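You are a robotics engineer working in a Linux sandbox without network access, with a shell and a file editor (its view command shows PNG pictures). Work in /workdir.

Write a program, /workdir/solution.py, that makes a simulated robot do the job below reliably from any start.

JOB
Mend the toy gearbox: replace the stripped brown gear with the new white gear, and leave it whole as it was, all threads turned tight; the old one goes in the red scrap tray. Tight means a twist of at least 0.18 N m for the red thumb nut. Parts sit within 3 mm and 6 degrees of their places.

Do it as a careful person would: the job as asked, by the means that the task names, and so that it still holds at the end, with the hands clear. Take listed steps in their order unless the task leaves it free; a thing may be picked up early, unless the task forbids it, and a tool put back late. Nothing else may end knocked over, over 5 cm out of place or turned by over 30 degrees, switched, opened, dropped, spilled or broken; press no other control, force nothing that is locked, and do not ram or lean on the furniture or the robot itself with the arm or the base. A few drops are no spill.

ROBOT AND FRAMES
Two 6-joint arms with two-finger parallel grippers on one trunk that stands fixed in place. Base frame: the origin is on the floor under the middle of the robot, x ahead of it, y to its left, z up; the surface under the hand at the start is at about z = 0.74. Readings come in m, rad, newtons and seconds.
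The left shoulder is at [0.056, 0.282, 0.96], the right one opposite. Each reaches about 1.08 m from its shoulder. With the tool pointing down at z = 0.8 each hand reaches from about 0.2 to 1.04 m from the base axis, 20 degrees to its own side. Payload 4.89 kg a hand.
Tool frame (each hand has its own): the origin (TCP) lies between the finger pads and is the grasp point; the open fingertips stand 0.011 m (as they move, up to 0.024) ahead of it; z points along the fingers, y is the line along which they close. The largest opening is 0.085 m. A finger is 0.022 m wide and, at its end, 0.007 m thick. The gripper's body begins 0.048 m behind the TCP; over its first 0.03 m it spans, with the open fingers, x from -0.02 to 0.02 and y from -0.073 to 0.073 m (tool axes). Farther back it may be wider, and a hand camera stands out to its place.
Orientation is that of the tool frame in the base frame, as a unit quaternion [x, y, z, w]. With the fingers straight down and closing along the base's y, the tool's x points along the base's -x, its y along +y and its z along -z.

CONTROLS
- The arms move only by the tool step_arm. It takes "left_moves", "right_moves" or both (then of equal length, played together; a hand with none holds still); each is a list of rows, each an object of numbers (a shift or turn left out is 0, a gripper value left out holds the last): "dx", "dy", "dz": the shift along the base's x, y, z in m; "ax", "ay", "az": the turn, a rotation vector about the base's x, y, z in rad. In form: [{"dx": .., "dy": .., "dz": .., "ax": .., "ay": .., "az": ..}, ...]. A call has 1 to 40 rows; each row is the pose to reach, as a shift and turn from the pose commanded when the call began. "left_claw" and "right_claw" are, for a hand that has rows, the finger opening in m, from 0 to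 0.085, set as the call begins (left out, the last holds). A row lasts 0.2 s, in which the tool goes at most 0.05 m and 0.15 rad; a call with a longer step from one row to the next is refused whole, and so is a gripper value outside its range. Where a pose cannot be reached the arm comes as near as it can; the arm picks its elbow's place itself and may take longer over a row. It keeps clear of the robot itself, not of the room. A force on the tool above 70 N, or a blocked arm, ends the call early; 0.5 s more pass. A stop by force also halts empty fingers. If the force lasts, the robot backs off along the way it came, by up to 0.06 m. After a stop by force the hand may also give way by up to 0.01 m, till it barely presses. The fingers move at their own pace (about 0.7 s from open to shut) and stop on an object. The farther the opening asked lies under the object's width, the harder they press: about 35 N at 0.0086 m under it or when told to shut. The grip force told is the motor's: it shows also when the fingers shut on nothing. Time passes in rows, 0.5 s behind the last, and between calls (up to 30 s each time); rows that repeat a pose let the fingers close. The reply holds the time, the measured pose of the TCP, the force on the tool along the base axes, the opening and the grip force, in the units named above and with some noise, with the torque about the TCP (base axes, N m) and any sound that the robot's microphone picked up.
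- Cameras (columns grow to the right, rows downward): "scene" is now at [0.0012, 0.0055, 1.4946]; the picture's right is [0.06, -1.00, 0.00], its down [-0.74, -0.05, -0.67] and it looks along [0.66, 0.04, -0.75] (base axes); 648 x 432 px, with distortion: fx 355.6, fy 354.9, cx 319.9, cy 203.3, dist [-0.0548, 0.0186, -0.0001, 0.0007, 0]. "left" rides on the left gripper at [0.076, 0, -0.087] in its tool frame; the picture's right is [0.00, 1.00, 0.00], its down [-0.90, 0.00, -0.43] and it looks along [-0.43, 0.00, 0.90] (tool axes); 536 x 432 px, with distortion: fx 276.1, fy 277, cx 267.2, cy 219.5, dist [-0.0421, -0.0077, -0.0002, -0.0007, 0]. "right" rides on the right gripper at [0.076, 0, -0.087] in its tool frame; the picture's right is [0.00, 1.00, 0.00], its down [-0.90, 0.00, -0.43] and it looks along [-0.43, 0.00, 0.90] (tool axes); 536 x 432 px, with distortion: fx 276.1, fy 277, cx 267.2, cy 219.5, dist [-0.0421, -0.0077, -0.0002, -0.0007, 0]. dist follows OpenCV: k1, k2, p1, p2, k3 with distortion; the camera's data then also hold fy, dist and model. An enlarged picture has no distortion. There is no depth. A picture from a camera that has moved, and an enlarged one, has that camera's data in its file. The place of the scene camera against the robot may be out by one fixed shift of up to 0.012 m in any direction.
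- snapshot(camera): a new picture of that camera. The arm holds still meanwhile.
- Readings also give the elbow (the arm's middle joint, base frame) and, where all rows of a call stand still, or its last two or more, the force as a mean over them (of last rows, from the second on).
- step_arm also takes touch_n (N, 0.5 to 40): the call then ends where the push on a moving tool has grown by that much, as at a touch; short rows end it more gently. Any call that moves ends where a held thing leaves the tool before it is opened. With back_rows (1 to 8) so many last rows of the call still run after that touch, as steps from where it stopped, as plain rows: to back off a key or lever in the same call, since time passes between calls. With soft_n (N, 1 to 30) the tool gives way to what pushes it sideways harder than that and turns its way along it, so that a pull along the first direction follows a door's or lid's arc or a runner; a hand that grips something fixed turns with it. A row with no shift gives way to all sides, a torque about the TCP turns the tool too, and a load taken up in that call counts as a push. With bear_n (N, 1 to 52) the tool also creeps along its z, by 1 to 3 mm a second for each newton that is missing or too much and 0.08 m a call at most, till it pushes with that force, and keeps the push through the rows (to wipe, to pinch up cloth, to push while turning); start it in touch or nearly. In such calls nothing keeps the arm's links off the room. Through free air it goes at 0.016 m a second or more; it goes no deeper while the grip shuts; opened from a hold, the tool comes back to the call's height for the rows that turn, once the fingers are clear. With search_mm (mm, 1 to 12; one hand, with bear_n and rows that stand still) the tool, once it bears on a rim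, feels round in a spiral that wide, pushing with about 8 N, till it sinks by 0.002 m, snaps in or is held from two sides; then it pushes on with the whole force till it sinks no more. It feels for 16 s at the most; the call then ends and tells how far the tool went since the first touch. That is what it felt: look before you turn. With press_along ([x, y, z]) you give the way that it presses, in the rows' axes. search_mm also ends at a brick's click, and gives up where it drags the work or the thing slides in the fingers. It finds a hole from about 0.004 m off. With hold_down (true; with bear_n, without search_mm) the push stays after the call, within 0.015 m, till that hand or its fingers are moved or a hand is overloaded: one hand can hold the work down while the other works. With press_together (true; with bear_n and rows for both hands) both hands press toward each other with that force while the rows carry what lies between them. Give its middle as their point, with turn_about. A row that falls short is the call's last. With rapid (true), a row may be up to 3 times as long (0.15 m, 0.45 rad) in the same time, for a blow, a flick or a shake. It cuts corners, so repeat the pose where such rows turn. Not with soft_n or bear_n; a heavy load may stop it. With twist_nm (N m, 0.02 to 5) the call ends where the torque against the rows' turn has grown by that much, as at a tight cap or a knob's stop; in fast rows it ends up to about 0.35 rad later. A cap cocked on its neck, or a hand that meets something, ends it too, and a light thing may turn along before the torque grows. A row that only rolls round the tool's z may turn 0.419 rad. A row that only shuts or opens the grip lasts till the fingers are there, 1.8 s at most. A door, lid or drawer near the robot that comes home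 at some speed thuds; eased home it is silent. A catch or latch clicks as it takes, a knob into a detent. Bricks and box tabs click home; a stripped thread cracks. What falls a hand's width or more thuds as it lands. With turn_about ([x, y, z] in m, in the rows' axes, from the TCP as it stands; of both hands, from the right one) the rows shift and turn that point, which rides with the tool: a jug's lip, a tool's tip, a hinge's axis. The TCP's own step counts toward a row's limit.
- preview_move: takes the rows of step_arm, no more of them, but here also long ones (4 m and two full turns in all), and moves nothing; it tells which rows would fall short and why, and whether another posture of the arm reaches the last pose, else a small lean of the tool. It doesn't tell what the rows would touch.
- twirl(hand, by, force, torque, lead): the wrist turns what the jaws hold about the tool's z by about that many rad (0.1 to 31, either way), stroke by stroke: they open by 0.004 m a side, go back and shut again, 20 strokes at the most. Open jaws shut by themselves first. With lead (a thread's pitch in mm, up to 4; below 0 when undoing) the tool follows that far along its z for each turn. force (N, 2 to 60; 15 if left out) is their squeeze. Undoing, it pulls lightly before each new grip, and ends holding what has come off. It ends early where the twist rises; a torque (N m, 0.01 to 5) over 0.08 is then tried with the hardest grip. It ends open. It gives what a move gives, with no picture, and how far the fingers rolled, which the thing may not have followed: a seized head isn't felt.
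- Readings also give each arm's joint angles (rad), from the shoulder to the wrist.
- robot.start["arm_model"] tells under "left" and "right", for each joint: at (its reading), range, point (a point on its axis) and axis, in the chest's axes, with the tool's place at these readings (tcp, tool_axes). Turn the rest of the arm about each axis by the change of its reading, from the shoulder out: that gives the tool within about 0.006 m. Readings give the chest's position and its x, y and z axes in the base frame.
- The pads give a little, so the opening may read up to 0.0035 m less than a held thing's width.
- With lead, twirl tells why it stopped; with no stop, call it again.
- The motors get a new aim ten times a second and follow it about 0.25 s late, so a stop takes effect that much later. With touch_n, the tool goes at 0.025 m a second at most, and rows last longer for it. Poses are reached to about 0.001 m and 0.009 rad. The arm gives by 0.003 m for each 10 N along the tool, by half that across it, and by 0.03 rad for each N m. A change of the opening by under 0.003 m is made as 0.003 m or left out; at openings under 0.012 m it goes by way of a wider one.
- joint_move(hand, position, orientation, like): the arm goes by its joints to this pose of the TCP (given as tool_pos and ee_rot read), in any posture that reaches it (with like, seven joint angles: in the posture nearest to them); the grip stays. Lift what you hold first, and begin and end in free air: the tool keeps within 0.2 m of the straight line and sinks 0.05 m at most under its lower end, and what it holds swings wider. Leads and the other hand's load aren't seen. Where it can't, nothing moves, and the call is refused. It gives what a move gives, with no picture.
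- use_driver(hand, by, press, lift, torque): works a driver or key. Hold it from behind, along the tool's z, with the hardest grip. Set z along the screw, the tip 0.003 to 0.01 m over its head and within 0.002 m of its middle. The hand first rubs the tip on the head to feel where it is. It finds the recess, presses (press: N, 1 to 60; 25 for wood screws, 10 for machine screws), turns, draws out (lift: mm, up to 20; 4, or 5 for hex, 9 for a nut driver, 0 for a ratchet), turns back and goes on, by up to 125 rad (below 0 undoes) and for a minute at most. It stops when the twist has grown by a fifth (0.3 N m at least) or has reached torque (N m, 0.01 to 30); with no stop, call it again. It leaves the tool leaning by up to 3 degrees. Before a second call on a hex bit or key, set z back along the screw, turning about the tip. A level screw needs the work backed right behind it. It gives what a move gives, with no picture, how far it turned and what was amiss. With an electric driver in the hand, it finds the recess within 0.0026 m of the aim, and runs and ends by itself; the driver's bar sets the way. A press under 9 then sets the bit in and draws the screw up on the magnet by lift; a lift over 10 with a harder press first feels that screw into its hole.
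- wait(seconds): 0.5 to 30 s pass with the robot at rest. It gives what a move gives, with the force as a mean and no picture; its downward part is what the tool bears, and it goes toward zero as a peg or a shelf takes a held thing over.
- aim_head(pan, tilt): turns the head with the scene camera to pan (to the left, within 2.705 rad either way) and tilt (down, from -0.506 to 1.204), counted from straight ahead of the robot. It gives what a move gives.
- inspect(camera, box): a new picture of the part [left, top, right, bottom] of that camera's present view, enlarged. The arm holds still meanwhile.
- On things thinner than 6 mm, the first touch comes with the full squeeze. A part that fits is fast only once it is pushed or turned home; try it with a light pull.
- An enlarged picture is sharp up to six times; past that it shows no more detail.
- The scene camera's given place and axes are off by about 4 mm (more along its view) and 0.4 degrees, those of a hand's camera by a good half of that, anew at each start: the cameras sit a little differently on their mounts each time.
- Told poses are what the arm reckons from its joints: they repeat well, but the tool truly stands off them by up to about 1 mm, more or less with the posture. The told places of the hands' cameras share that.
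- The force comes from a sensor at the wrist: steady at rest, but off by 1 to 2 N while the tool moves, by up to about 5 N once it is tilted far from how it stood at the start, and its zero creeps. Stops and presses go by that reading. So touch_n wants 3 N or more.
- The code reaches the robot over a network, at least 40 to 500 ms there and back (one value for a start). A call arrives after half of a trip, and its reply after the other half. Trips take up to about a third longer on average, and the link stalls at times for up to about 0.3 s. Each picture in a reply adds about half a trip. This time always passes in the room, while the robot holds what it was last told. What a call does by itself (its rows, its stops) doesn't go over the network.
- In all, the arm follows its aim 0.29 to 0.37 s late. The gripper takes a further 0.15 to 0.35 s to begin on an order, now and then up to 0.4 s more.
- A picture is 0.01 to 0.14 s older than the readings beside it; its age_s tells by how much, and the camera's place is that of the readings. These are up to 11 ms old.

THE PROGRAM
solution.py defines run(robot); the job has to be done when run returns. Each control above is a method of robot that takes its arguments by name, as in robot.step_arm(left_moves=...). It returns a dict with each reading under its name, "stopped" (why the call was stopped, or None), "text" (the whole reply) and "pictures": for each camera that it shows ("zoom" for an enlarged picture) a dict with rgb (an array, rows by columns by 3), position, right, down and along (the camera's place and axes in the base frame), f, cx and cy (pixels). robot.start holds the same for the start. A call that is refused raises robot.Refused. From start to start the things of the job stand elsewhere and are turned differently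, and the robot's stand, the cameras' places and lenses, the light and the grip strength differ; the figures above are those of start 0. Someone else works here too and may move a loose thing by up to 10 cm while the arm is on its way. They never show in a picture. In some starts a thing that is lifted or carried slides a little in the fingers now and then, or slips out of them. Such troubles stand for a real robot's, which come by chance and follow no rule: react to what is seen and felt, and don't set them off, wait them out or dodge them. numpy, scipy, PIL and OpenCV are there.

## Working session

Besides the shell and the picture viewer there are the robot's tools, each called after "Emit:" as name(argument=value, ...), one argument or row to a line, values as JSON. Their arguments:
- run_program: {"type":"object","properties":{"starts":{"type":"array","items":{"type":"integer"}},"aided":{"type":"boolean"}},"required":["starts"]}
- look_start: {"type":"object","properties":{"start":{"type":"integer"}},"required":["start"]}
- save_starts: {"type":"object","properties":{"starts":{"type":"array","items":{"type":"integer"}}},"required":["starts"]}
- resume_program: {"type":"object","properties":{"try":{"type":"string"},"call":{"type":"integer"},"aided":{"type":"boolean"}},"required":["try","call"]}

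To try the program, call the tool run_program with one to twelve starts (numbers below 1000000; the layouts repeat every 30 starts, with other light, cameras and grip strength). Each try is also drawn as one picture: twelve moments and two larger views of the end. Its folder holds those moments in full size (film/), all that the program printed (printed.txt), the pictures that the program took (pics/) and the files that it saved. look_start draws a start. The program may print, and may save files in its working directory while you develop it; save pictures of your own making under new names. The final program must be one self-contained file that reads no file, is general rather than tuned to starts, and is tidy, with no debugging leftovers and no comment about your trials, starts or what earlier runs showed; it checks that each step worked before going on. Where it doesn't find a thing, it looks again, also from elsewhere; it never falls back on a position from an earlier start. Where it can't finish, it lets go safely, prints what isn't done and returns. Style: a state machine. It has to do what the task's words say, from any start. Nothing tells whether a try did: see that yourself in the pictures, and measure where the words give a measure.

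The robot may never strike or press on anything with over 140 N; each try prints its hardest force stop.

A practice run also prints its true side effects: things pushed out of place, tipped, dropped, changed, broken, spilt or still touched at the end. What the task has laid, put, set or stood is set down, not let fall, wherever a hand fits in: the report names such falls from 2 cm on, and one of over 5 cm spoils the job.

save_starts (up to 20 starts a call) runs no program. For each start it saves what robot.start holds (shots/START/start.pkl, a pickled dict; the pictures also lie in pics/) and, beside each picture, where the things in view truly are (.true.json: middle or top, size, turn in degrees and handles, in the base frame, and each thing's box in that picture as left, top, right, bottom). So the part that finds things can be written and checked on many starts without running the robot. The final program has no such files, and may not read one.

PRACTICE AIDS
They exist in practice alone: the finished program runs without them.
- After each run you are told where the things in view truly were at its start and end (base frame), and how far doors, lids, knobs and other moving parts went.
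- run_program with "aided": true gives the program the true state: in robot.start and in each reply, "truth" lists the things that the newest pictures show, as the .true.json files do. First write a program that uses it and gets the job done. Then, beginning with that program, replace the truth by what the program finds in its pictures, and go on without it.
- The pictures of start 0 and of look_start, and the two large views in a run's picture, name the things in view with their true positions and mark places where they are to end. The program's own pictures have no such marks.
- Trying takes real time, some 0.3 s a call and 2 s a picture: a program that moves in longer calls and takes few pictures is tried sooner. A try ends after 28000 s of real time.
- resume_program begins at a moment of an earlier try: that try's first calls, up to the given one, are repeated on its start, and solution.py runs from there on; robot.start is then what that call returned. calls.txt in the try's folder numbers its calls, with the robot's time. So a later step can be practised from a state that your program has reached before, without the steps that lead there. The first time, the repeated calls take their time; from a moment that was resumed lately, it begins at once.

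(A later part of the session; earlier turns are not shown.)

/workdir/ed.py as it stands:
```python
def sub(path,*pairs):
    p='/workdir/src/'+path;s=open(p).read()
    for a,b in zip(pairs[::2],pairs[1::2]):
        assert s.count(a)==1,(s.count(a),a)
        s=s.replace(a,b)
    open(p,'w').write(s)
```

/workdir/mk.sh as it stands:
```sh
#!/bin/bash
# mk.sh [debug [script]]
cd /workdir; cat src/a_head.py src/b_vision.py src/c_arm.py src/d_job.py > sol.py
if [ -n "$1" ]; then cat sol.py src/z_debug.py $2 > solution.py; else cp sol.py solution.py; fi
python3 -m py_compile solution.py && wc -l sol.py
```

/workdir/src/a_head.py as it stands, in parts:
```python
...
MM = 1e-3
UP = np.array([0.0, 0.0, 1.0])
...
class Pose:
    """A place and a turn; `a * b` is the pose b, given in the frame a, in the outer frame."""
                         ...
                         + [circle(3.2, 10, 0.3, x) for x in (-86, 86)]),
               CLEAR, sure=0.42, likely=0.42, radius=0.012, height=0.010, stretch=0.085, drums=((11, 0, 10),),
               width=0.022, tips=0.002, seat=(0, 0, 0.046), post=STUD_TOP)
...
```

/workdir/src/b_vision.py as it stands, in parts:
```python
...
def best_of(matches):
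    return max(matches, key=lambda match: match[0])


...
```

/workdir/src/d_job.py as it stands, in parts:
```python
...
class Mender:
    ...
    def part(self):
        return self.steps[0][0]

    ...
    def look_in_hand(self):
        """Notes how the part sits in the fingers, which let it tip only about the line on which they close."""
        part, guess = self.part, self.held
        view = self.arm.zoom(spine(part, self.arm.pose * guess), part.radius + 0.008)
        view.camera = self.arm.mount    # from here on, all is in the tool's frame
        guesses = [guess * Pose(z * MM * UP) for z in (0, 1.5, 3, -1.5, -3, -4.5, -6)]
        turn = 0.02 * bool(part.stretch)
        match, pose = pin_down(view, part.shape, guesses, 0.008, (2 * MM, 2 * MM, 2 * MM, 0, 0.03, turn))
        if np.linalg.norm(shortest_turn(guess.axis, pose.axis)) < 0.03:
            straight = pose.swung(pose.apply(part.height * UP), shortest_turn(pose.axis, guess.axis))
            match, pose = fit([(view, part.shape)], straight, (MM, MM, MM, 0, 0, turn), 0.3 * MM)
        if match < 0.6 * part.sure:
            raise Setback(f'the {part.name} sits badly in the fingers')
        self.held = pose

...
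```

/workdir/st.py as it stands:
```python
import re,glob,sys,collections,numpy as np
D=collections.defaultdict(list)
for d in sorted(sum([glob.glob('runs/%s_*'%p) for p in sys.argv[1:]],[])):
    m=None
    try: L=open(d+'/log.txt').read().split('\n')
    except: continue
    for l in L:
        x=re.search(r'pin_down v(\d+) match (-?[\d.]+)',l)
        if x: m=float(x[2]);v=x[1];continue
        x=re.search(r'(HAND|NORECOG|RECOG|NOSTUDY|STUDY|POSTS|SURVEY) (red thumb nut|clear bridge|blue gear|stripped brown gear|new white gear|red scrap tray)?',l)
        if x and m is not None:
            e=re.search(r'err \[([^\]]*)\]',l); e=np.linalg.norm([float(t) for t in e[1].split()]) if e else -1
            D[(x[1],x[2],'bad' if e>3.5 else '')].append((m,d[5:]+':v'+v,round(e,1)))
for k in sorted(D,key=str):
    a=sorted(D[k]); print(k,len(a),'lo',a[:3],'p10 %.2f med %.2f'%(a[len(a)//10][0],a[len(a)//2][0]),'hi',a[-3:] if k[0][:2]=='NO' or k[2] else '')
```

```bash
cd /workdir && cat src/b_vision.py && cat src/z_debug.py && cat inj.py && cat ed.py && cat lv.sh
```

```text
# ---------------------------------------------------------------------------------- seeing

def edge_field(rgb):
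    """A complex picture: its size tells how clear an edge is, its angle is twice the normal's."""
    logs = np.log(cv2.GaussianBlur(rgb, (0, 0), 1.0) + 12)
    grey = logs.mean(2, keepdims=True)
    planes = np.dstack([grey, logs - grey])
    slope = cv2.Sobel(planes, cv2.CV_32F, 1, 0) + 1j * cv2.Sobel(planes, cv2.CV_32F, 0, 1)
    power = np.float32((np.abs(slope) ** 2).sum(2))
    grain = 4 * np.median(power) + 1e-3
    return (slope ** 2).sum(2) / (cv2.GaussianBlur(power, (0, 0), 2.0) + grain)


def sample(image, pixels):
    if np.iscomplexobj(image):
        return sample(np.float32(image.real), pixels) + 1j * sample(np.float32(image.imag), pixels)
    return cv2.remap(image, np.float32(pixels.real), np.float32(pixels.imag), cv2.INTER_LINEAR,
                     borderMode=cv2.BORDER_REPLICATE)


def grey_of(rgb):
    """The colour in which a picture shows pale grey things such as the table."""
    pixels = rgb.reshape(-1, 3)
    grey = pixels.mean(1)
    pale = pixels[(grey >= np.median(grey)) & (np.ptp(pixels, axis=1) <= 0.4 * grey)]
    return np.median(pale if len(pale) else pixels, axis=0) + 1e-3


def painted(rgb, grey, colour):
    """Where a picture shows a colour."""
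    hue, play, palest, deepest = colour
    mix = cv2.GaussianBlur(rgb, (0, 0), 0.8) / grey
    tint = mix @ np.exp(2j * PI * np.arange(3) / 3) / (mix.sum(-1) + 0.15)
    off = np.degrees(np.abs(np.angle(tint * np.exp(-1j * np.radians(hue)))))
    return (off <= play) & (np.abs(tint) >= palest) & (np.abs(tint) <= deepest) & (mix.mean(-1) > 0.1)


def camera_pose(picture):
    axes = np.array([picture['right'], picture['down'], picture['along']])
    return Pose(picture['position'], Rot.from_matrix(axes.T))


class View:
    """A picture and the pose of its camera. Pixels are complex numbers: column + 1j * row."""

    def __init__(self, picture, camera):
        self.picture, self.camera = picture, camera
        self.rgb = np.float32(picture['rgb'])

    @cached_property
    def edges(self):
        return edge_field(self.rgb)

    def pixels(self, points):
        lens = self.picture
        local = (points - self.camera.at) @ self.camera.turn.as_matrix()
        depth = np.maximum(local[..., 2], MM)
        x, y = local[..., 0] / depth, local[..., 1] / depth
        if lens.get('dist') is not None:
            k1, k2, p1, p2, k3 = lens['dist']
            r = np.minimum(x * x + y * y, 2.0)
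            gain = 1 + r * (k1 + r * (k2 + r * k3))
            x, y = (x * gain + 2 * p1 * x * y + p2 * (r + 2 * x * x),
                    y * gain + 2 * p2 * x * y + p1 * (r + 2 * y * y))
        return lens['cx'] + lens['f'] * x + 1j * (lens['cy'] + lens.get('fy', lens['f']) * y)

    def pixel_size(self, point):
        return max((point - self.camera.at) @ self.camera.axis, 0.02) / self.picture['f']

    def shows(self, pixels):
        rows, columns = self.rgb.shape[:2]
        return ((pixels.real > 2) & (pixels.real < columns - 3)
                & (pixels.imag > 2) & (pixels.imag < rows - 3))

    def plan(self, plane, cells, step):
        """The picture laid onto a plane (columns along its x), and where it covers the plane."""
        line = np.arange(-cells, cells + 1) * step
        x, y = plane.turn.apply([[1, 0, 0], [0, 1, 0]])
        pixels = self.pixels(plane.at + line[None, :, None] * x + line[:, None, None] * y)
        blur = max(0.4 * step / self.pixel_size(plane.at), 0.3)
        return sample(cv2.GaussianBlur(self.rgb, (0, 0), blur), pixels), self.shows(pixels)

    def facing(self, point, cells, step):
        """A small picture from the same place, aimed at a point; there a pixel is `step` wide."""
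        camera = self.camera.nudged(0, shortest_turn(self.camera.axis, point - self.camera.at))
        image, _ = self.plan(Pose(point, camera.turn), cells, step)
        return View(dict(rgb=image, f=np.linalg.norm(point - camera.at) / step, cx=cells, cy=cells), camera)

    def share(self, plane, cells, step, grey, colour, blur):
        """A plan of how much of a colour lies round each place."""
        image, covered = self.plan(plane, cells, step)
        return cv2.GaussianBlur(np.float32(painted(image, grey, colour) & covered), (0, 0), blur / step)

    def trace(self, shape, pose):
        """The pixels of a shape's edge points, and the normals there."""
        points = pose.apply(shape[:, :3])
        tangents = pose.turn.apply(np.c_[shape[:, 3:5], np.zeros(len(shape))])
        pixels = self.pixels(points)
        along = self.pixels(points + 0.1 * MM * tangents) - pixels
        return pixels, 1j * along / (np.abs(along) + 1e-12)

    def match(self, shape, pose):
        pixels, normals = self.trace(shape, pose)
        agreement = (sample(self.edges, pixels[None])[0] * normals.conj() ** 2).real
        return np.average(np.clip(agreement, -1, 1) * self.shows(pixels), weights=shape[:, 5])

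    def tinted(self, thing, pose, grey):
        """How much of a thing shows its colour."""
        inside = self.pixels(middle(thing, pose) / 4 + pose.apply(thing.shape[:, :3]) * 3 / 4)
        return np.mean(sample(np.float32(painted(self.rgb, grey, thing.colour)), inside[None]) * self.shows(inside))


def exact(shape):
    """Only the edges whose place is known exactly, with weights that add up to one."""
    rows = shape[shape[:, 6] > 0]
    rows[:, 5] /= rows[:, 5].sum()
    return rows


def scan(view, shape, pose, span, step, yaws=(0.0,)):
    """How well a shape matches when slid by up to `span` in its own plane: a map for each yaw."""
    size = int(np.hypot(shape[:, 0], shape[:, 1]).max() / step) + 2
    cells = int(span / step)
    maps = np.zeros((len(yaws), 2 * cells + 1, 2 * cells + 1))
    for z in np.unique(shape[:, 2]):
        rows = shape[shape[:, 2] == z]
        image, covered = view.plan(pose * Pose(z * UP), cells + size, step)
        field = edge_field(image) * covered
        field /= np.maximum(1, np.abs(field))
        for k, spin in enumerate(np.exp(1j * np.array(yaws))):
            where = np.round(size * (1 + 1j) - spin * (rows[:, 0] + 1j * rows[:, 1]) / step)
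            tangents = spin * (rows[:, 3] + 1j * rows[:, 4])
            stencil = np.zeros((2 * size + 1, 2 * size + 1), np.complex64)
            np.add.at(stencil, (np.int32(where.imag), np.int32(where.real)), -rows[:, 5] * tangents.conj() ** 2)
            maps[k] += fftconvolve(field, stencil, 'valid').real
    return maps / shape[:, 5].sum()


def peaks(maps, pose, step, count=1, yaws=(0.0,)):
    """The best places in such maps, as (value, pose)."""
    best, cells, found = maps.max(0), maps.shape[1] // 2, []
    for _ in range(count):
        row, column = np.unravel_index(best.argmax(), best.shape)
        shift = np.array([column - cells, row - cells, 0]) * step
        found.append((best[row, column], pose * level(shift, yaws[maps[:, row, column].argmax()])))
        cv2.circle(best, (int(column), int(row)), int(0.03 / step), -1, -1)
    return found


def fit(sights, guess, spread, window=0.6 * MM):
    """Draws shapes onto the edges of their views; `spread` tells how far the six freedoms may give."""
    steps = np.linspace(-2.5, 2.5, 21)
    stiffness = (np.array(spread) + 1e-7) ** -2
    change = np.zeros(6)

    def posed(c):
        return guess.nudged(c[:3], c[3:])

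    for width in np.geomspace(window, 0.15 * MM, 10):
        matrix, vector = np.diag(stiffness), -change * stiffness
        for view, shape in sights:
            rows = exact(shape)
            pixels, normals = view.trace(rows, posed(change))
            reach = max(width / view.pixel_size(guess.at), 1.2)
            field = sample(view.edges, pixels[:, None] + normals[:, None] * steps * reach)
            pull = np.maximum((field * normals.conj()[:, None] ** 2).real, 0) ** 3 * np.exp(-steps ** 2 / 2)
            total = pull.sum(1) + 1e-9
            trust = 60 * view.shows(pixels) * rows[:, 5] * total / (total + 1) / (0.3 * reach) ** 2
            moved = np.array([view.pixels(posed(change + d).apply(rows[:, :3])) for d in 1e-5 * np.eye(6)])
            slopes = ((moved - pixels) * normals.conj()).real / 1e-5
            matrix += slopes * trust @ slopes.T
            vector += slopes * trust @ (pull @ steps / total * reach)
        change += np.linalg.solve(matrix, vector)
    return np.mean([view.match(shape, posed(change)) for view, shape in sights]), posed(change)


def best_of(matches):
    return max(matches, key=lambda match: match[0])


def pin_down(view, shape, guesses, span, spread, yaws=(0.0,)):
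    """The best match of a shape near any of the guesses, as (match, pose)."""
    step = max(1.5 * view.pixel_size(guesses[0].at), 0.2 * MM)
    _, pose = best_of([peaks(scan(view, shape, guess, span, step, yaws), guess, step, 1, yaws)[0]
                       for guess in guesses])
    return fit([(view, shape)], pose, spread, window=1.5 * step)


def openness(thing, pose, view, least):
    """Discounts a wheel seen edge on: it would match any straight edge."""
    return 1.0 if thing.stretch else min(1.0, least + 1.3 * abs(unit(view.camera.at - pose.at) @ pose.axis))


def attitudes(thing, yaw):
    """The ways in which a part may lie."""
    if thing.stretch:
        return [Rot.from_euler('xyz', [roll, pitch, yaw + turn]) for roll in np.arange(-3, 5) * PI / 8
                for pitch in np.linspace(-0.3, 0.3, 7) for turn in np.linspace(-0.15, 0.15, 13)]
    k = np.arange(700 if thing.more else 350) + 0.5
    return Rot.from_euler('yz', np.c_[np.arccos(1 - k / 350), k * PI * (3 - 5 ** 0.5)])


def rough_poses(views, thing, clue, grey, count=12):
    """The poses near a clue that suit several views best, out of all attitudes and a grid of places."""
    step, span = (1.6 if thing.stretch else 1.2) * MM, 0.024
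    cells = int((thing.radius + thing.stretch + 1.5 * span) / step)
    size = fft.next_fast_len(2 * cells + 1)
    line = np.arange(-span, span, step)
    shifts = np.stack(np.meshgrid(line, line, line), -1).reshape(-1, 3)
    sights, found, distinct = [], [], []
    for view in (view.facing(clue.at, cells, step) for view in views):
        coloured = cv2.dilate(np.float32(painted(view.rgb, grey, thing.colour) | (thing is BRIDGE)), np.ones((3, 3)))
        field = np.complex64(view.edges / np.maximum(1, np.abs(view.edges)) * (0.25 + 0.75 * coloured))
        slid = np.round(view.pixels(clue.at + shifts) - cells * (1 + 1j))
        sights.append((view, fft.fft2(field, (size, size)), np.int32(slid.imag % size * size + slid.real % size)))
    for turn in attitudes(thing, clue.yaw):
        pose, total = Pose(clue.at - turn.apply(thing.height / 2 * UP), turn), 0
        for view, spectrum, slid in sights:
            rows = exact(thing.showing(pose, view.camera.at))
            pixels, normals = view.trace(rows, pose)
            stencil = np.zeros((size, size), np.complex64)
            np.add.at(stencil, (np.int32(pixels.imag + 0.5), np.int32(pixels.real + 0.5)), rows[:, 5] * normals ** 2)
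            matches = fft.ifft2(spectrum * fft.fft2(stencil).conj()).real
            total += openness(thing, pose, view, 0.3) * matches.ravel()[slid]
        found.append((total.max(), pose.nudged(shifts[total.argmax()])))
    for _, pose in sorted(found, key=lambda match: -match[0]):
        if len(distinct) < count and all(np.linalg.norm(pose.axis - other.axis) > 0.35
                                         or np.linalg.norm(pose.at - other.at) > 0.012 for other in distinct):
            distinct.append(pose)
    return distinct


def any_pose(views, thing, clue, grey):
    """The best match of a part near a clue, however it lies, as (match, pose)."""
    matches = []
    for pose in rough_poses(views, thing, clue, grey):
        for window in (1.6 * MM, 0.8 * MM):
            sights = [(view, thing.showing(pose, view.camera.at)) for view in views]
            pose = fit(sights, pose, (3 * MM, 3 * MM, 3 * MM, 0.2, 0.2, 0.2), window)[1]
        match = np.mean([view.match(shape, pose) * openness(thing, pose, view, 0.1)
                         * max(view.tinted(thing, pose, grey), 0.7 * (thing is BRIDGE)) for view, shape in sights])
        matches.append((match, pose))
    return best_of(matches)



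def spot_gearbox(view, centre, span):
    """Where a red nut stands over a blue gear over a yellow plate."""
    step, grey, clues = 4 * MM, grey_of(view.rgb), 1.0
    for colour, z, blur in ((YELLOW, 0.006, 0.04), (BLUE, 0.033, 0.015), (RED, 0.065, 0.008)):
        clues = clues * view.share(centre.nudged(z * UP), int(span / step), step, grey, colour, blur)
    return peaks(clues[None], centre, step)[0]


def solve_mount(sightings, mount, point):
    """The camera's mount with which all views agree on a point of known height, and that point."""
    def unpack(x):
        return mount.nudged(x[:3], x[3:6]), point + np.r_[x[6:], 0]

    def misses(x):
        camera, target = unpack(x)
        errors = []
        for view, tool, pixel in sightings:
            view.camera = tool * camera
            errors.append((view.pixels(target) - pixel) * view.pixel_size(target) / (0.12 * MM))
        return np.r_[np.real(errors), np.imag(errors), x[:3] / (6 * MM), x[3:6] / 0.005]

    solution = least_squares(misses, np.zeros(8), x_scale=MM, loss='soft_l1', f_scale=2)
    if np.median(np.abs(solution.fun)) > 4:
        raise Setback('the views of the nut do not agree')
    return unpack(solution.x)




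# ======== debug harness
import pickle, time, traceback
np.set_printoptions(precision=2, suppress=True, linewidth=200)
_LOG=open('log.txt','w'); _T={}; _VIEWS=[]; _M=[None]; _NOW=[0]
def log(*a): print('%6.1f'%_NOW[0],*a,file=_LOG,flush=True)
def _learn(r):
    for t in r.get('truth') or []: _T[t['name']]=t
    if 'time' in r: _NOW[0]=r['time']
class _Robot:
    def __init__(s,r): s.r=r;s.start=r.start;s.Refused=r.Refused;_learn(r.start)
    def __getattr__(s,k):
        f=getattr(s.r,k)
        def g(**kw):
            r=f(**kw);_learn(r);m=_M[0];side=m.arm.side if m.arm else 'right'
            if k in('step_arm','twirl'):
                o={a:b for a,b in kw.items() if not a.endswith('_moves')};n=len(kw.get(side+'_moves',[]))
                log('     ',k,n,o,np.array(r[side+'_tool_pos'])*1e3,'F',r[side+'_contact_force'],'w %.1f'%(r[side+'_grip_width']*1e3),(r['stopped'] or '')[:60],r.get('fingers rolled',''),*[l for l in r['text'].split('\n') if 'sound' in l or 'reach' in l])
            return r
        return g
def _truth(name):
    t=_T.get(name if name!='gearbox' else 'gearbox case')
    return t
def _err(thing,pose):
    t=_truth(thing.name)
    if pose is None or t is None: return 'truth %s'%(t and (t['centre'],t['tilt'],t['yaw']),)
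    c=pose.apply(UP*(thing.height/2 if thing is not GEARBOX else .036))
    return 'err %s tilt %.1f/%s yaw %.1f/%s at %s'%((c-t['centre'])*1e3,np.degrees(pose.tilt),t['tilt'],np.degrees(pose.yaw),t['yaw'],t['centre'])
def _wrap(cls,name,after):
    f=getattr(cls,name)
    def g(*a,**k):
        r=f(*a,**k);after(r,*a);return r
    g.__name__=name;setattr(cls,name,g)
def _keep(v,arm,*a):
    _VIEWS.append(dict(pic=v.picture,cam=(v.camera.at,v.camera.turn.as_quat()),tool=(arm.pose.at,arm.pose.turn.as_quat()),truth=dict(_T),t=_NOW[0],by=[f.name for f in traceback.extract_stack()[-7:-2] if f.name!='g'],part=_M[0].part.name if _M[0].steps else None))
_wrap(Arm,'zoom',_keep);_wrap(Arm,'snapshot',_keep)
_pd=pin_down
def pin_down(*a,**k):
    r=_pd(*a,**k);log('   pin_down v%d match %.2f'%(len(_VIEWS)-1,r[0]),r[1].at*1e3,'tilt %.1f'%np.degrees(r[1].tilt));return r
_wrap(Mender,'recognise',lambda r,m,th,*a:log('  RECOG' if r else '  NORECOG',th.name,_err(th,r)))
_wrap(Mender,'study',lambda r,m,th,c:log('  STUDY' if r else '  NOSTUDY',th.name,'clue',(c.at-m.gearbox.at)[:2]*1e3,_err(th,r)))
_ap=any_pose
def any_pose(*a,**k):
    r=_ap(*a,**k);log('   pin_down v%d match %.2f'%(len(_VIEWS)-1,r[0]));return r
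def _plog(r,m,pose):
    l,y=lean_and_yaw(r.tool);h=r.tool.inverse()*pose
    log('  PLAN',m.part.name,'at',(pose.at-m.gearbox.at)*1e3,'lean',np.degrees(l[:2]).round(),'yaw %.0f w %.0f/%.0f'%(np.degrees(y),r.width*1e3,r.opening*1e3),'held',h.at*1e3,h.axis,'intr %.1f low %.1f'%(r.intrusion(m.surroundings())*1e3,(r.lowest()-m.table)*1e3))
    _PLANS.append(dict(part=m.part.name,table=m.table,side=m.arm.side,places={t.name:(p.at,p.turn.as_quat()) for t,p in m.places.items()},t=_NOW[0]))
_PLANS=[]
_wrap(Mender,'plan_grasp',_plog)
_wrap(Mender,'look_in_hand',lambda r,m:log('  HAND',m.part.name,m.held.at*1e3,_err(m.part,m.arm.pose*m.held)))
_wrap(Mender,'sight_posts',lambda r,m:log('  POSTS',_err(GEARBOX,m.gearbox)))
_wrap(Mender,'survey',lambda r,m:log('  SURVEY',_err(GEARBOX,m.gearbox)))
_wrap(Mender,'calibrate',lambda r,m:log('  CAL table %.2f'%(m.table*1e3),m.arm.mount.at*1e3,_err(GEARBOX,m.gearbox)))
_wrap(Mender,'free_spot',lambda r,m:log('  SPOT',m.part.name,(r.at-m.gearbox.at)*1e3))
def _trace(name):
    f=getattr(Mender,name)
    def g(m):
        log('STATE',name,m.steps[0][0].name if m.steps else '',m.trouble if name in('recover','give_up') else '');return f(m)
    setattr(Mender,name,g)
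for _n in 'locate survey calibrate prepare seek unscrew pick_up carry put_aside scrap mount tighten check recover finish give_up review'.split():
    if hasattr(Mender,_n): _trace(_n)
_NOTES=[]
def _verdict():
    if not _T: return ''
    bad=[];g=np.array(_T['gearbox case']['centre'])
    for n,o in ((NUT.name,(0,0,.027)),(BRIDGE.name,(0,0,.015)),(BLUE_GEAR.name,(0,0,-.008)),(NEW_GEAR.name,(0,.0335,-.013))):
        t=_T.get(n)
        if not t or np.linalg.norm(np.array(t['centre'])-g-o)>.002 or min(t['tilt'],180-t['tilt'] if n in(NUT.name,BRIDGE.name) else 99)>3: bad.append(n)
        elif t['tilt']>90: _NOTES.append(n+' flipped')
    if np.linalg.norm(np.array(_T[OLD_GEAR.name]['centre'])-_T.get(TRAY.name,{'centre':[0,0,0]})['centre'])>.04: bad.append('old')
    return 'BAD %s'%bad if bad else 'ok'
def run(robot):
    global print
    import builtins
    def print(*a,**k):
        if k.get('file'): builtins.print(*a,**k)
        else:
            builtins.print('PRINT',*a,file=_LOG,flush=True)
            if not str(a[0]).startswith('The ') or 'mended' in a[0]: builtins.print(*a)
    m=_M[0]=Mender(_Robot(robot))
    if '_setup' in globals(): _setup(m)
    try:
        _script(m) if '_script' in globals() else m.run()
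    except Exception:
        print(traceback.format_exc())
    log('END',*['%s %s t%s y%s|'%(n,_T[n]['centre'],_T[n]['tilt'],_T[n]['yaw']) for n in ['gearbox case']+[t.name for t in (NUT,BRIDGE,BLUE_GEAR,NEW_GEAR,OLD_GEAR,TRAY)] if n in _T],'cpu %.0f'%time.process_time())
    print('VERDICT',_verdict(),'t=%.0f'%_NOW[0],_NOTES)
    pickle.dump(dict(views=_VIEWS,grey=m.grey,bare=m.bare,table=m.table,plans=_PLANS),open('views.pkl','wb'))

# slip injection
_SALT,_COUNT=1,2
def _setup(m):
    rng=np.random.default_rng(int(abs(m.robot.start['right_tool_pos'][0])*1e4)+1000*_SALT)
    todo=[STEPS[i] for i in rng.choice(8,_COUNT,replace=False)]
    when={s:rng.uniform() for s in todo}; calls={s:int(rng.choice([0,1,1,1])) for s in todo}
    play=Arm.play
    def g(arm,poses,claw=None,**o):
        s=m.steps[0] if m.steps else None
        if m.held and s in when and len(poses)>5 and not o:
            calls[s]-=1
            if calls[s]<0:
                k=max(1,int(when.pop(s)*len(poses)))
                r=play(arm,poses[:k])
                if r: return r
                log('INJECT',s[0].name,(arm.pose.at-m.gearbox.at)*1e3);_NOTES.append('inj '+s[0].name.split()[-2]+' '+s[1][:5])
                play(arm,[arm.pose],arm.opening+0.012);play(arm,[arm.pose],0.0)
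                if not m.holding(): return 'the held thing left the tool'
                return play(arm,poses[k:],claw) if poses[k:] else None
        return play(arm,poses,claw,**o)
    Arm.play=g
def sub(path,*pairs):
    p='/workdir/src/'+path;s=open(p).read()
    for a,b in zip(pairs[::2],pairs[1::2]):
        assert s.count(a)==1,(s.count(a),a)
        s=s.replace(a,b)
    open(p,'w').write(s)
#!/bin/bash
grep -v step_arm runs/$1/log.txt | grep -v ' tint' | cut -c1-${2:-170} | awk '/pin_down/{m=m" "$5; next} {print $0 (m?" m="m:""); m=""}'
```

```bash
cd /workdir && cp -r src src_v2 && cat t27.py && python3 - <<'E'
from ed import sub
sub('d_job.py',
"""        guesses = [guess * Pose(z * MM * UP) for z in (0, 1.5, 3, -1.5, -3, -4.5, -6)]
""",
"""        guesses = [guess * Pose(z * MM * UP) for z in (0, 1.5, 3, -1.5, -3, -4.5, -6)]
        guesses += [guess * Pose([x, 0, 0]) for x in np.linspace(-0.08, 0.08, 11) if part.stretch]
""")
sub('a_head.py', "CLEAR, sure=0.42, likely=0.42,", "CLEAR, sure=0.52, likely=0.52,")
sub('b_vision.py', "    return best_of(matches)\n\n\n\n", "    return best_of(matches)\n\n\n")
E
python3 st.py 026 028 029 | head -60; for d in runs/02[689]*; do echo -n "$(basename $d) "; grep -m1 SURVEY $d/log.txt | sed 's/.*at //'; done
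```

```text
import pickle,glob,sys,time,numpy as np
from sol import *
for d in sorted(sum([glob.glob('runs/%s*'%p) for p in sys.argv[1:]],[])):
    P=pickle.load(open(d+'/views.pkl','rb'));n=0
    for i,v in enumerate(P['views']):
        if 'look_in_hand' not in v['by'] or v['part']!=BRIDGE.name: continue
        n+=1
        if n>4: break
        tool=Pose(v['tool'][0],Rot.from_quat(v['tool'][1]))
        view=View(v['pic'],tool.inverse()*Pose(v['cam'][0],Rot.from_quat(v['cam'][1])))
        g=Pose((0,0,.0256),DOWN);t=time.time()
        out=[]
        for x in np.arange(-5,6)*.016:
            m,p=pin_down(view,BRIDGE.shape,[g*Pose([x,0,z*MM]) for z in(0,)],0.008,(2*MM,2*MM,2*MM,0,.03,.02));out.append((round(m,2),round(p.at[0]*1e3)))
        print(d[5:],i,view.rgb.shape,'f %.0f'%v['pic']['f'],sorted(out)[::-1][:4],'%.1fs'%(time.time()-t))
('HAND', 'blue gear', '') 91 lo [(0.36, '029_start59:v34', np.float64(0.8)), (0.37, '026_start37:v16', np.float64(0.8)), (0.37, '029_start59:v16', np.float64(1.3))] p10 0.38 med 0.41 hi 
('HAND', 'blue gear', 'bad') 3 lo [(0.39, '029_start54:v42', np.float64(66.7)), (0.4, '029_start54:v23', np.float64(59.5)), (0.41, '029_start54:v41', np.float64(113.2))] p10 0.39 med 0.40 hi [(0.39, '029_start54:v42', np.float64(66.7)), (0.4, '029_start54:v23', np.float64(59.5)), (0.41, '029_start54:v41', np.float64(113.2))]
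('HAND', 'clear bridge', '') 91 lo [(0.62, '028_start48:v39', np.float64(1.3)), (0.64, '028_start41:v42', np.float64(1.3)), (0.66, '028_start43:v39', np.float64(1.0))] p10 0.71 med 0.83 hi 
('HAND', 'clear bridge', 'bad') 12 lo [(0.34, '029_start50:v39', np.float64(55.7)), (0.52, '029_start50:v40', np.float64(51.0)), (0.53, '029_start50:v45', np.float64(49.3))] p10 0.52 med 0.55 hi [(0.55, '029_start50:v50', np.float64(48.3)), (0.57, '029_start50:v41', np.float64(48.7)), (0.57, '029_start50:v42', np.float64(46.5))]
('HAND', 'new white gear', '') 58 lo [(0.22, '026_start35:v31', np.float64(1.7)), (0.22, '028_start44:v34', np.float64(1.4)), (0.23, '026_start31:v30', np.float64(1.4))] p10 0.24 med 0.27 hi 
('HAND', 'new white gear', 'bad') 2 lo [(0.25, '029_start54:v36', np.float64(28.4)), (0.28, '029_start54:v37', np.float64(177.8))] p10 0.25 med 0.28 hi [(0.25, '029_start54:v36', np.float64(28.4)), (0.28, '029_start54:v37', np.float64(177.8))]
('HAND', 'red thumb nut', '') 90 lo [(0.76, '028_start48:v10', np.float64(1.6)), (0.76, '029_start59:v10', np.float64(1.0)), (0.82, '026_start31:v10', np.float64(0.2))] p10 0.84 med 0.88 hi 
('HAND', 'stripped brown gear', '') 29 lo [(0.22, '028_start48:v22', np.float64(0.6)), (0.23, '028_start41:v22', np.float64(1.7)), (0.23, '029_start59:v22', np.float64(1.5))] p10 0.23 med 0.25 hi 
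('HAND', 'stripped brown gear', 'bad') 1 lo [(0.24, '029_start54:v29', np.float64(59.2))] p10 0.24 med 0.24 hi [(0.24, '029_start54:v29', np.float64(59.2))]
('NORECOG', 'blue gear', '') 1 lo [(0.08, '028_start42:v35', -1)] p10 0.08 med 0.08 hi [(0.08, '028_start42:v35', -1)]
('NORECOG', 'clear bridge', '') 5 lo [(0.06, '029_start54:v14', -1), (0.17, '028_start40:v45', -1), (0.18, '028_start47:v40', -1)] p10 0.06 med 0.18 hi [(0.18, '028_start47:v40', -1), (0.34, '029_start50:v52', -1), (0.4, '026_start35:v41', -1)]
('NORECOG', 'new white gear', '') 5 lo [(0.02, '026_start32:v30', -1), (0.05, '028_start44:v30', -1), (0.12, '028_start44:v27', -1)] p10 0.02 med 0.12 hi [(0.12, '028_start44:v27', -1), (0.15, '028_start44:v29', -1), (0.18, '028_start44:v28', -1)]
('NORECOG', 'red thumb nut', '') 1 lo [(0.11, '029_start54:v50', -1)] p10 0.11 med 0.11 hi [(0.11, '029_start54:v50', -1)]
('NORECOG', 'stripped brown gear', '') 1 lo [(0.26, '028_start40:v21', -1)] p10 0.26 med 0.26 hi [(0.26, '028_start40:v21', -1)]
('POSTS', None, '') 128 lo [(0.6, '028_start48:v42', np.float64(0.6)), (0.63, '028_start49:v32', np.float64(0.7)), (0.64, '029_start59:v43', np.float64(1.0))] p10 0.73 med 0.81 hi 
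('RECOG', 'blue gear', '') 119 lo [(0.34, '026_start37:v15', np.float64(1.0)), (0.34, '026_start37:v36', np.float64(0.9)), (0.34, '028_start48:v15', np.float64(0.7))] p10 0.39 med 0.47 hi 
('RECOG', 'blue gear', 'bad') 2 lo [(0.53, '029_start54:v40', np.float64(112.4)), (0.54, '029_start54:v24', np.float64(112.6))] p10 0.53 med 0.54 hi [(0.53, '029_start54:v40', np.float64(112.4)), (0.54, '029_start54:v24', np.float64(112.6))]
('RECOG', 'clear bridge', '') 126 lo [(0.67, '028_start48:v14', np.float64(0.5)), (0.7, '026_start37:v14', np.float64(0.8)), (0.7, '028_start48:v38', np.float64(0.6))] p10 0.76 med 0.86 hi 
('RECOG', 'new white gear', '') 94 lo [(0.28, '026_start32:v38', np.float64(0.8)), (0.3, '029_start56:v31', np.float64(1.1)), (0.31, '026_start37:v31', np.float64(0.8))] p10 0.34 med 0.41 hi 
('RECOG', 'new white gear', 'bad') 1 lo [(0.36, '029_start54:v38', np.float64(171.6))] p10 0.36 med 0.36 hi [(0.36, '029_start54:v38', np.float64(171.6))]
('RECOG', 'red scrap tray', '') 119 lo [(0.48, '028_start49:v23', np.float64(0.8)), (0.49, '029_start55:v23', np.float64(1.5)), (0.65, '026_start36:v23', np.float64(0.5))] p10 0.69 med 0.89 hi 
('RECOG', 'red scrap tray', 'bad') 1 lo [(0.57, '026_start35:v24', np.float64(4.5))] p10 0.57 med 0.57 hi [(0.57, '026_start35:v24', np.float64(4.5))]
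('RECOG', 'red thumb nut', '') 120 lo [(0.85, '026_start37:v46', np.float64(0.5)), (0.85, '029_start59:v47', np.float64(1.3)), (0.86, '026_start37:v9', np.float64(0.5))] p10 0.87 med 0.92 hi 
('RECOG', 'stripped brown gear', '') 89 lo [(0.25, '028_start40:v26', np.float64(0.7)), (0.28, '028_start48:v21', np.float64(0.5)), (0.28, '029_start54:v28', np.float64(0.5))] p10 0.29 med 0.38 hi 
('RECOG', 'stripped brown gear', 'bad') 1 lo [(0.37, '029_start54:v31', np.float64(178.5))] p10 0.37 med 0.37 hi [(0.37, '029_start54:v31', np.float64(178.5))]
('STUDY', 'blue gear', '') 1 lo [(0.32, '028_start42:v39', np.float64(1.3))] p10 0.32 med 0.32 hi 
('STUDY', 'clear bridge', '') 5 lo [(0.72, '029_start50:v56', np.float64(0.3)), (0.72, '029_start54:v18', np.float64(0.4)), (0.74, '028_start40:v49', np.float64(0.5))] p10 0.72 med 0.74 hi 
('STUDY', 'new white gear', '') 1 lo [(0.38, '026_start32:v34', np.float64(1.9))] p10 0.38 med 0.38 hi 
('STUDY', 'red thumb nut', '') 1 lo [(0.61, '029_start54:v54', np.float64(1.0))] p10 0.61 med 0.61 hi 
('STUDY', 'stripped brown gear', '') 1 lo [(0.2, '028_start40:v25', np.float64(0.9))] p10 0.20 med 0.20 hi 
('SURVEY', None, '') 18 lo [(0.74, '029_start58:v0', np.float64(2.5)), (0.77, '026_start34:v0', np.float64(1.5)), (0.77, '029_start59:v0', np.float64(3.0))] p10 0.77 med 0.80 hi 
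('SURVEY', None, 'bad') 12 lo [(0.74, '028_start41:v0', np.float64(3.7)), (0.78, '028_start48:v0', np.float64(4.5)), (0.78, '029_start53:v0', np.float64(4.6))] p10 0.78 med 0.81 hi [(0.81, '028_start44:v0', np.float64(8.4)), (0.82, '026_start31:v0', np.float64(3.6)), (0.82, '028_start49:v0', np.float64(4.7))]
026_start30 [0.722, 0.02, 0.776]
026_start31 [0.722, -0.13, 0.776]
026_start32 [0.772, 0.02, 0.776]
026_start33 [0.722, -0.13, 0.776]
026_start34 [0.672, -0.13, 0.776]
026_start35 [0.872, -0.03, 0.776]
026_start36 [0.722, -0.13, 0.776]
026_start37 [0.822, -0.13, 0.776]
026_start38 [0.772, -0.08, 0.776]
026_start39 [0.722, -0.13, 0.776]
028_start40 [0.772, -0.13, 0.776]
028_start41 [0.872, -0.13, 0.776]
028_start42 [0.672, -0.13, 0.776]
028_start43 [0.772, -0.13, 0.776]
028_start44 [0.722, -0.13, 0.776]
028_start45 [0.672, -0.08, 0.776]
028_start46 [0.672, -0.13, 0.776]
028_start47 [0.822, -0.08, 0.776]
028_start48 [0.772, -0.08, 0.776]
028_start49 [0.872, -0.03, 0.776]
029_start50 [0.672, -0.13, 0.776]
029_start51 [0.722, -0.13, 0.776]
029_start52 [0.722, -0.03, 0.776]
029_start53 [0.772, -0.08, 0.776]
029_start54 [0.772, -0.03, 0.776]
029_start55 [0.772, -0.13, 0.776]
029_start56 [0.722, -0.03, 0.776]
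029_start57 [0.672, -0.18, 0.776]
029_start58 [0.672, -0.03, 0.776]
029_start59 [0.822, -0.18, 0.776]
```

```bash
cd /workdir && cat > left.py <<'E'

# force the left arm
def _setup(m):
    m.arms[0].slack=lambda tool:-1.0
E
./mk.sh debug left.py
```

```text
1307 sol.py
```

Emit:
run_program(
  starts=[60,62,65,82],
  aided=true,
)

```text
start 60: the program ran to its end; ended at 684 s after 192 calls; force stops 0; side effects: none; picture: runs/030_start60/film.png
truly, at the start (base frame, m): gearbox case middle [0.722, 0.02, 0.776], turned -90.0 degrees; new white gear middle [0.615, 0.086, 0.751], turned 137.0 degrees; orange gear middle [0.722, -0.009, 0.759], turned -90.0 degrees; green gear middle [0.722, -0.042, 0.762], turned -90.0 degrees; blue gear middle [0.722, 0.02, 0.768], turned -90.0 degrees; clear bridge middle [0.722, 0.02, 0.791], turned -90.0 degrees; red thumb nut middle [0.722, 0.02, 0.803], turned -90.0 degrees; stripped brown gear middle [0.722, 0.053, 0.763], turned -90.0 degrees; scrap tray top [0.59, 0.222, 0.744], turned -88.0 degrees; red lamp lens middle [0.587, -0.355, 0.747], turned -90.0 degrees; circuit board middle [0.702, -0.345, 0.748], turned 0.0 degrees; green power button middle [0.587, -0.41, 0.752], turned -90.0 degrees; red scrap tray middle [0.59, 0.222, 0.752], turned -88.0 degrees
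truly, at the end (base frame, m): gearbox case middle [0.722, 0.02, 0.776], turned -90.0 degrees; new white gear middle [0.722, 0.054, 0.763], turned 137.0 degrees; orange gear middle [0.722, -0.008, 0.759], turned -90.0 degrees; green gear middle [0.723, -0.041, 0.762], turned -90.0 degrees; blue gear middle [0.722, 0.02, 0.768], turned -91.0 degrees; clear bridge middle [0.722, 0.02, 0.791], turned -90.0 degrees; red thumb nut middle [0.722, 0.02, 0.803], turned -106.0 degrees; stripped brown gear middle [0.59, 0.221, 0.755], turned -91.0 degrees; scrap tray top [0.59, 0.222, 0.744], turned -88.0 degrees; red scrap tray middle [0.59, 0.222, 0.752], turned -88.0 degrees; gearbox leaflet middle [0.996, -0.08, 0.873], turned -82.0 degrees; nine-volt battery middle [0.597, -0.67, 0.748], turned -90.0 degrees; handset case middle [0.597, -0.53, 0.748], turned -90.0 degrees; circuit board middle [0.702, -0.345, 0.748], turned 0.0 degrees
The gearbox is mended.
VERDICT ok t=684 []

start 62: the program ran to its end; ended at 807 s after 221 calls; force stops 0; side effects: none; picture: runs/030_start62/film.png
truly, at the start (base frame, m): gearbox case middle [0.772, 0.02, 0.776], turned -90.0 degrees; new white gear middle [0.727, -0.169, 0.751], turned -167.0 degrees; orange gear middle [0.772, -0.008, 0.759], turned -90.0 degrees; green gear middle [0.772, -0.041, 0.762], turned -90.0 degrees; blue gear middle [0.772, 0.02, 0.768], turned -90.0 degrees; clear bridge middle [0.772, 0.02, 0.791], turned -90.0 degrees; red thumb nut middle [0.772, 0.02, 0.803], turned -90.0 degrees; stripped brown gear middle [0.772, 0.054, 0.763], turned -90.0 degrees; scrap tray top [0.671, 0.21, 0.744], turned -68.0 degrees; red scrap tray middle [0.671, 0.21, 0.752], turned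 -68.0 degrees; red lamp lens middle [0.637, -0.355, 0.747], turned -90.0 degrees; green power button middle [0.637, -0.41, 0.752], turned -90.0 degrees; circuit board middle [0.752, -0.345, 0.748], turned 0.0 degrees; handset case middle [0.647, -0.53, 0.748], turned -90.0 degrees; handset cover middle [0.877, -0.53, 0.76], turned -90.0 degrees
truly, at the end (base frame, m): gearbox case middle [0.772, 0.02, 0.776], turned -90.0 degrees; new white gear middle [0.772, 0.053, 0.763], turned -166.0 degrees; orange gear middle [0.772, -0.009, 0.759], turned -90.0 degrees; green gear middle [0.772, -0.042, 0.762], turned -89.0 degrees; blue gear middle [0.772, 0.02, 0.768], turned -83.0 degrees; clear bridge middle [0.772, 0.019, 0.791], turned -90.0 degrees; red thumb nut middle [0.772, 0.02, 0.803], turned -103.0 degrees; stripped brown gear middle [0.671, 0.21, 0.755], turned -90.0 degrees; scrap tray top [0.671, 0.21, 0.744], turned -68.0 degrees; red scrap tray middle [0.671, 0.21, 0.752], turned -68.0 degrees; gearbox leaflet middle [1.066, -0.023, 0.873], turned -75.0 degrees; circuit board middle [0.752, -0.345, 0.748], turned 0.0 degrees; nine-volt battery middle [0.647, -0.67, 0.748], turned -90.0 degrees
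Trying again: the fingers missed the blue gear.
The gearbox is mended.
VERDICT ok t=807 []

start 65: the program ran to its end; ended at 415 s after 245 calls; force stops 0; side effects: none; picture: runs/030_start65/film.png
truly, at the start (base frame, m): gearbox case middle [0.872, -0.03, 0.776], turned -90.0 degrees; new white gear middle [0.806, -0.239, 0.751], turned 180.0 degrees; orange gear middle [0.872, -0.059, 0.759], turned -90.0 degrees; green gear middle [0.872, -0.092, 0.762], turned -90.0 degrees; blue gear middle [0.872, -0.03, 0.768], turned -90.0 degrees; clear bridge middle [0.872, -0.03, 0.791], turned -90.0 degrees; red thumb nut middle [0.872, -0.03, 0.803], turned -90.0 degrees; stripped brown gear middle [0.872, 0.003, 0.763], turned -90.0 degrees; scrap tray top [0.971, 0.005, 0.744], turned -179.0 degrees; green power button middle [0.737, -0.46, 0.752], turned -90.0 degrees
truly, at the end (base frame, m): gearbox case middle [0.872, -0.03, 0.776], turned -90.0 degrees; new white gear middle [0.806, -0.239, 0.751], turned 180.0 degrees; orange gear middle [0.872, -0.059, 0.759], turned -90.0 degrees; green gear middle [0.872, -0.092, 0.762], turned -90.0 degrees; blue gear middle [0.872, -0.03, 0.768], turned -90.0 degrees; clear bridge middle [0.872, -0.03, 0.791], turned -90.0 degrees; red thumb nut middle [0.872, -0.03, 0.803], turned -90.0 degrees; stripped brown gear middle [0.872, 0.003, 0.763], turned -90.0 degrees; scrap tray top [0.971, 0.005, 0.744], turned -179.0 degrees; red scrap tray middle [0.971, 0.005, 0.752], turned -179.0 degrees; gearbox leaflet middle [1.191, 0.009, 0.873], turned -82.0 degrees; circuit board middle [0.852, -0.395, 0.748], turned 0.0 degrees
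Trying again: the hand did not get there.
Trying again: the hand did not get there.
Trying again: the hand did not get there.
Trying again: the hand did not get there.
Trying again: the hand did not get there.
Trying again: the hand did not get there.
Trying again: the hand did not get there.
Trying again: the hand did not get there.
Trying again: the hand did not get there.
Trying again: the hand did not get there.
Trying again: the hand did not get there.
Stopping: the hand did not get there.
Not done: red thumb nut laid aside; clear bridge laid aside; blue gear laid aside; stripped brown gear in the scrap tray; new white gear mounted; blue gear mounted; clear bridge mounted; red thumb nut mounted.
VERDICT BAD ['new white gear', 'old'] t=415 []

start 82: the program ran to its end; ended at 746 s after 210 calls; force stops 0; side effects: none; picture: runs/030_start82/film.png
truly, at the start (base frame, m): gearbox case middle [0.722, -0.03, 0.776], turned -90.0 degrees; new white gear middle [0.602, -0.06, 0.751], turned 54.0 degrees; orange gear middle [0.722, -0.058, 0.759], turned -90.0 degrees; green gear middle [0.722, -0.091, 0.762], turned -90.0 degrees; blue gear middle [0.722, -0.03, 0.768], turned -90.0 degrees; clear bridge middle [0.722, -0.03, 0.791], turned -90.0 degrees; red thumb nut middle [0.722, -0.03, 0.803], turned -90.0 degrees; stripped brown gear middle [0.722, 0.004, 0.763], turned -90.0 degrees; scrap tray top [0.602, 0.061, 0.744], turned -88.0 degrees; red lamp lens middle [0.587, -0.405, 0.747], turned -90.0 degrees; circuit board middle [0.702, -0.395, 0.748], turned 0.0 degrees; green power button middle [0.587, -0.46, 0.752], turned -90.0 degrees; red scrap tray middle [0.602, 0.061, 0.752], turned -88.0 degrees; handset case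 middle [0.597, -0.58, 0.748], turned -90.0 degrees; handset cover middle [0.827, -0.58, 0.76], turned -90.0 degrees; gearbox leaflet middle [0.948, -0.125, 0.873], turned -93.0 degrees
truly, at the end (base frame, m): gearbox case middle [0.722, -0.029, 0.776], turned -90.0 degrees; new white gear middle [0.721, 0.004, 0.763], turned 47.0 degrees; orange gear middle [0.722, -0.058, 0.759], turned -90.0 degrees; green gear middle [0.722, -0.091, 0.762], turned -90.0 degrees; blue gear middle [0.721, -0.029, 0.768], turned -90.0 degrees; clear bridge middle [0.721, -0.03, 0.791], turned -90.0 degrees; red thumb nut middle [0.722, -0.029, 0.803], turned -106.0 degrees; stripped brown gear middle [0.602, 0.06, 0.755], turned -90.0 degrees; scrap tray top [0.602, 0.061, 0.744], turned -88.0 degrees; red scrap tray middle [0.602, 0.061, 0.752], turned -88.0 degrees; gearbox leaflet middle [0.948, -0.125, 0.873], turned -93.0 degrees; handset case middle [0.597, -0.58, 0.748], turned -90.0 degrees; nine-volt battery middle [0.597, -0.72, 0.748], turned -90.0 degrees; green power button middle [0.587, -0.46, 0.752], turned -90.0 degrees; circuit board middle [0.702, -0.395, 0.748], turned 0.0 degrees
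Trying again: the fingers missed the new white gear.
The gearbox is mended.
VERDICT ok t=746 []
```

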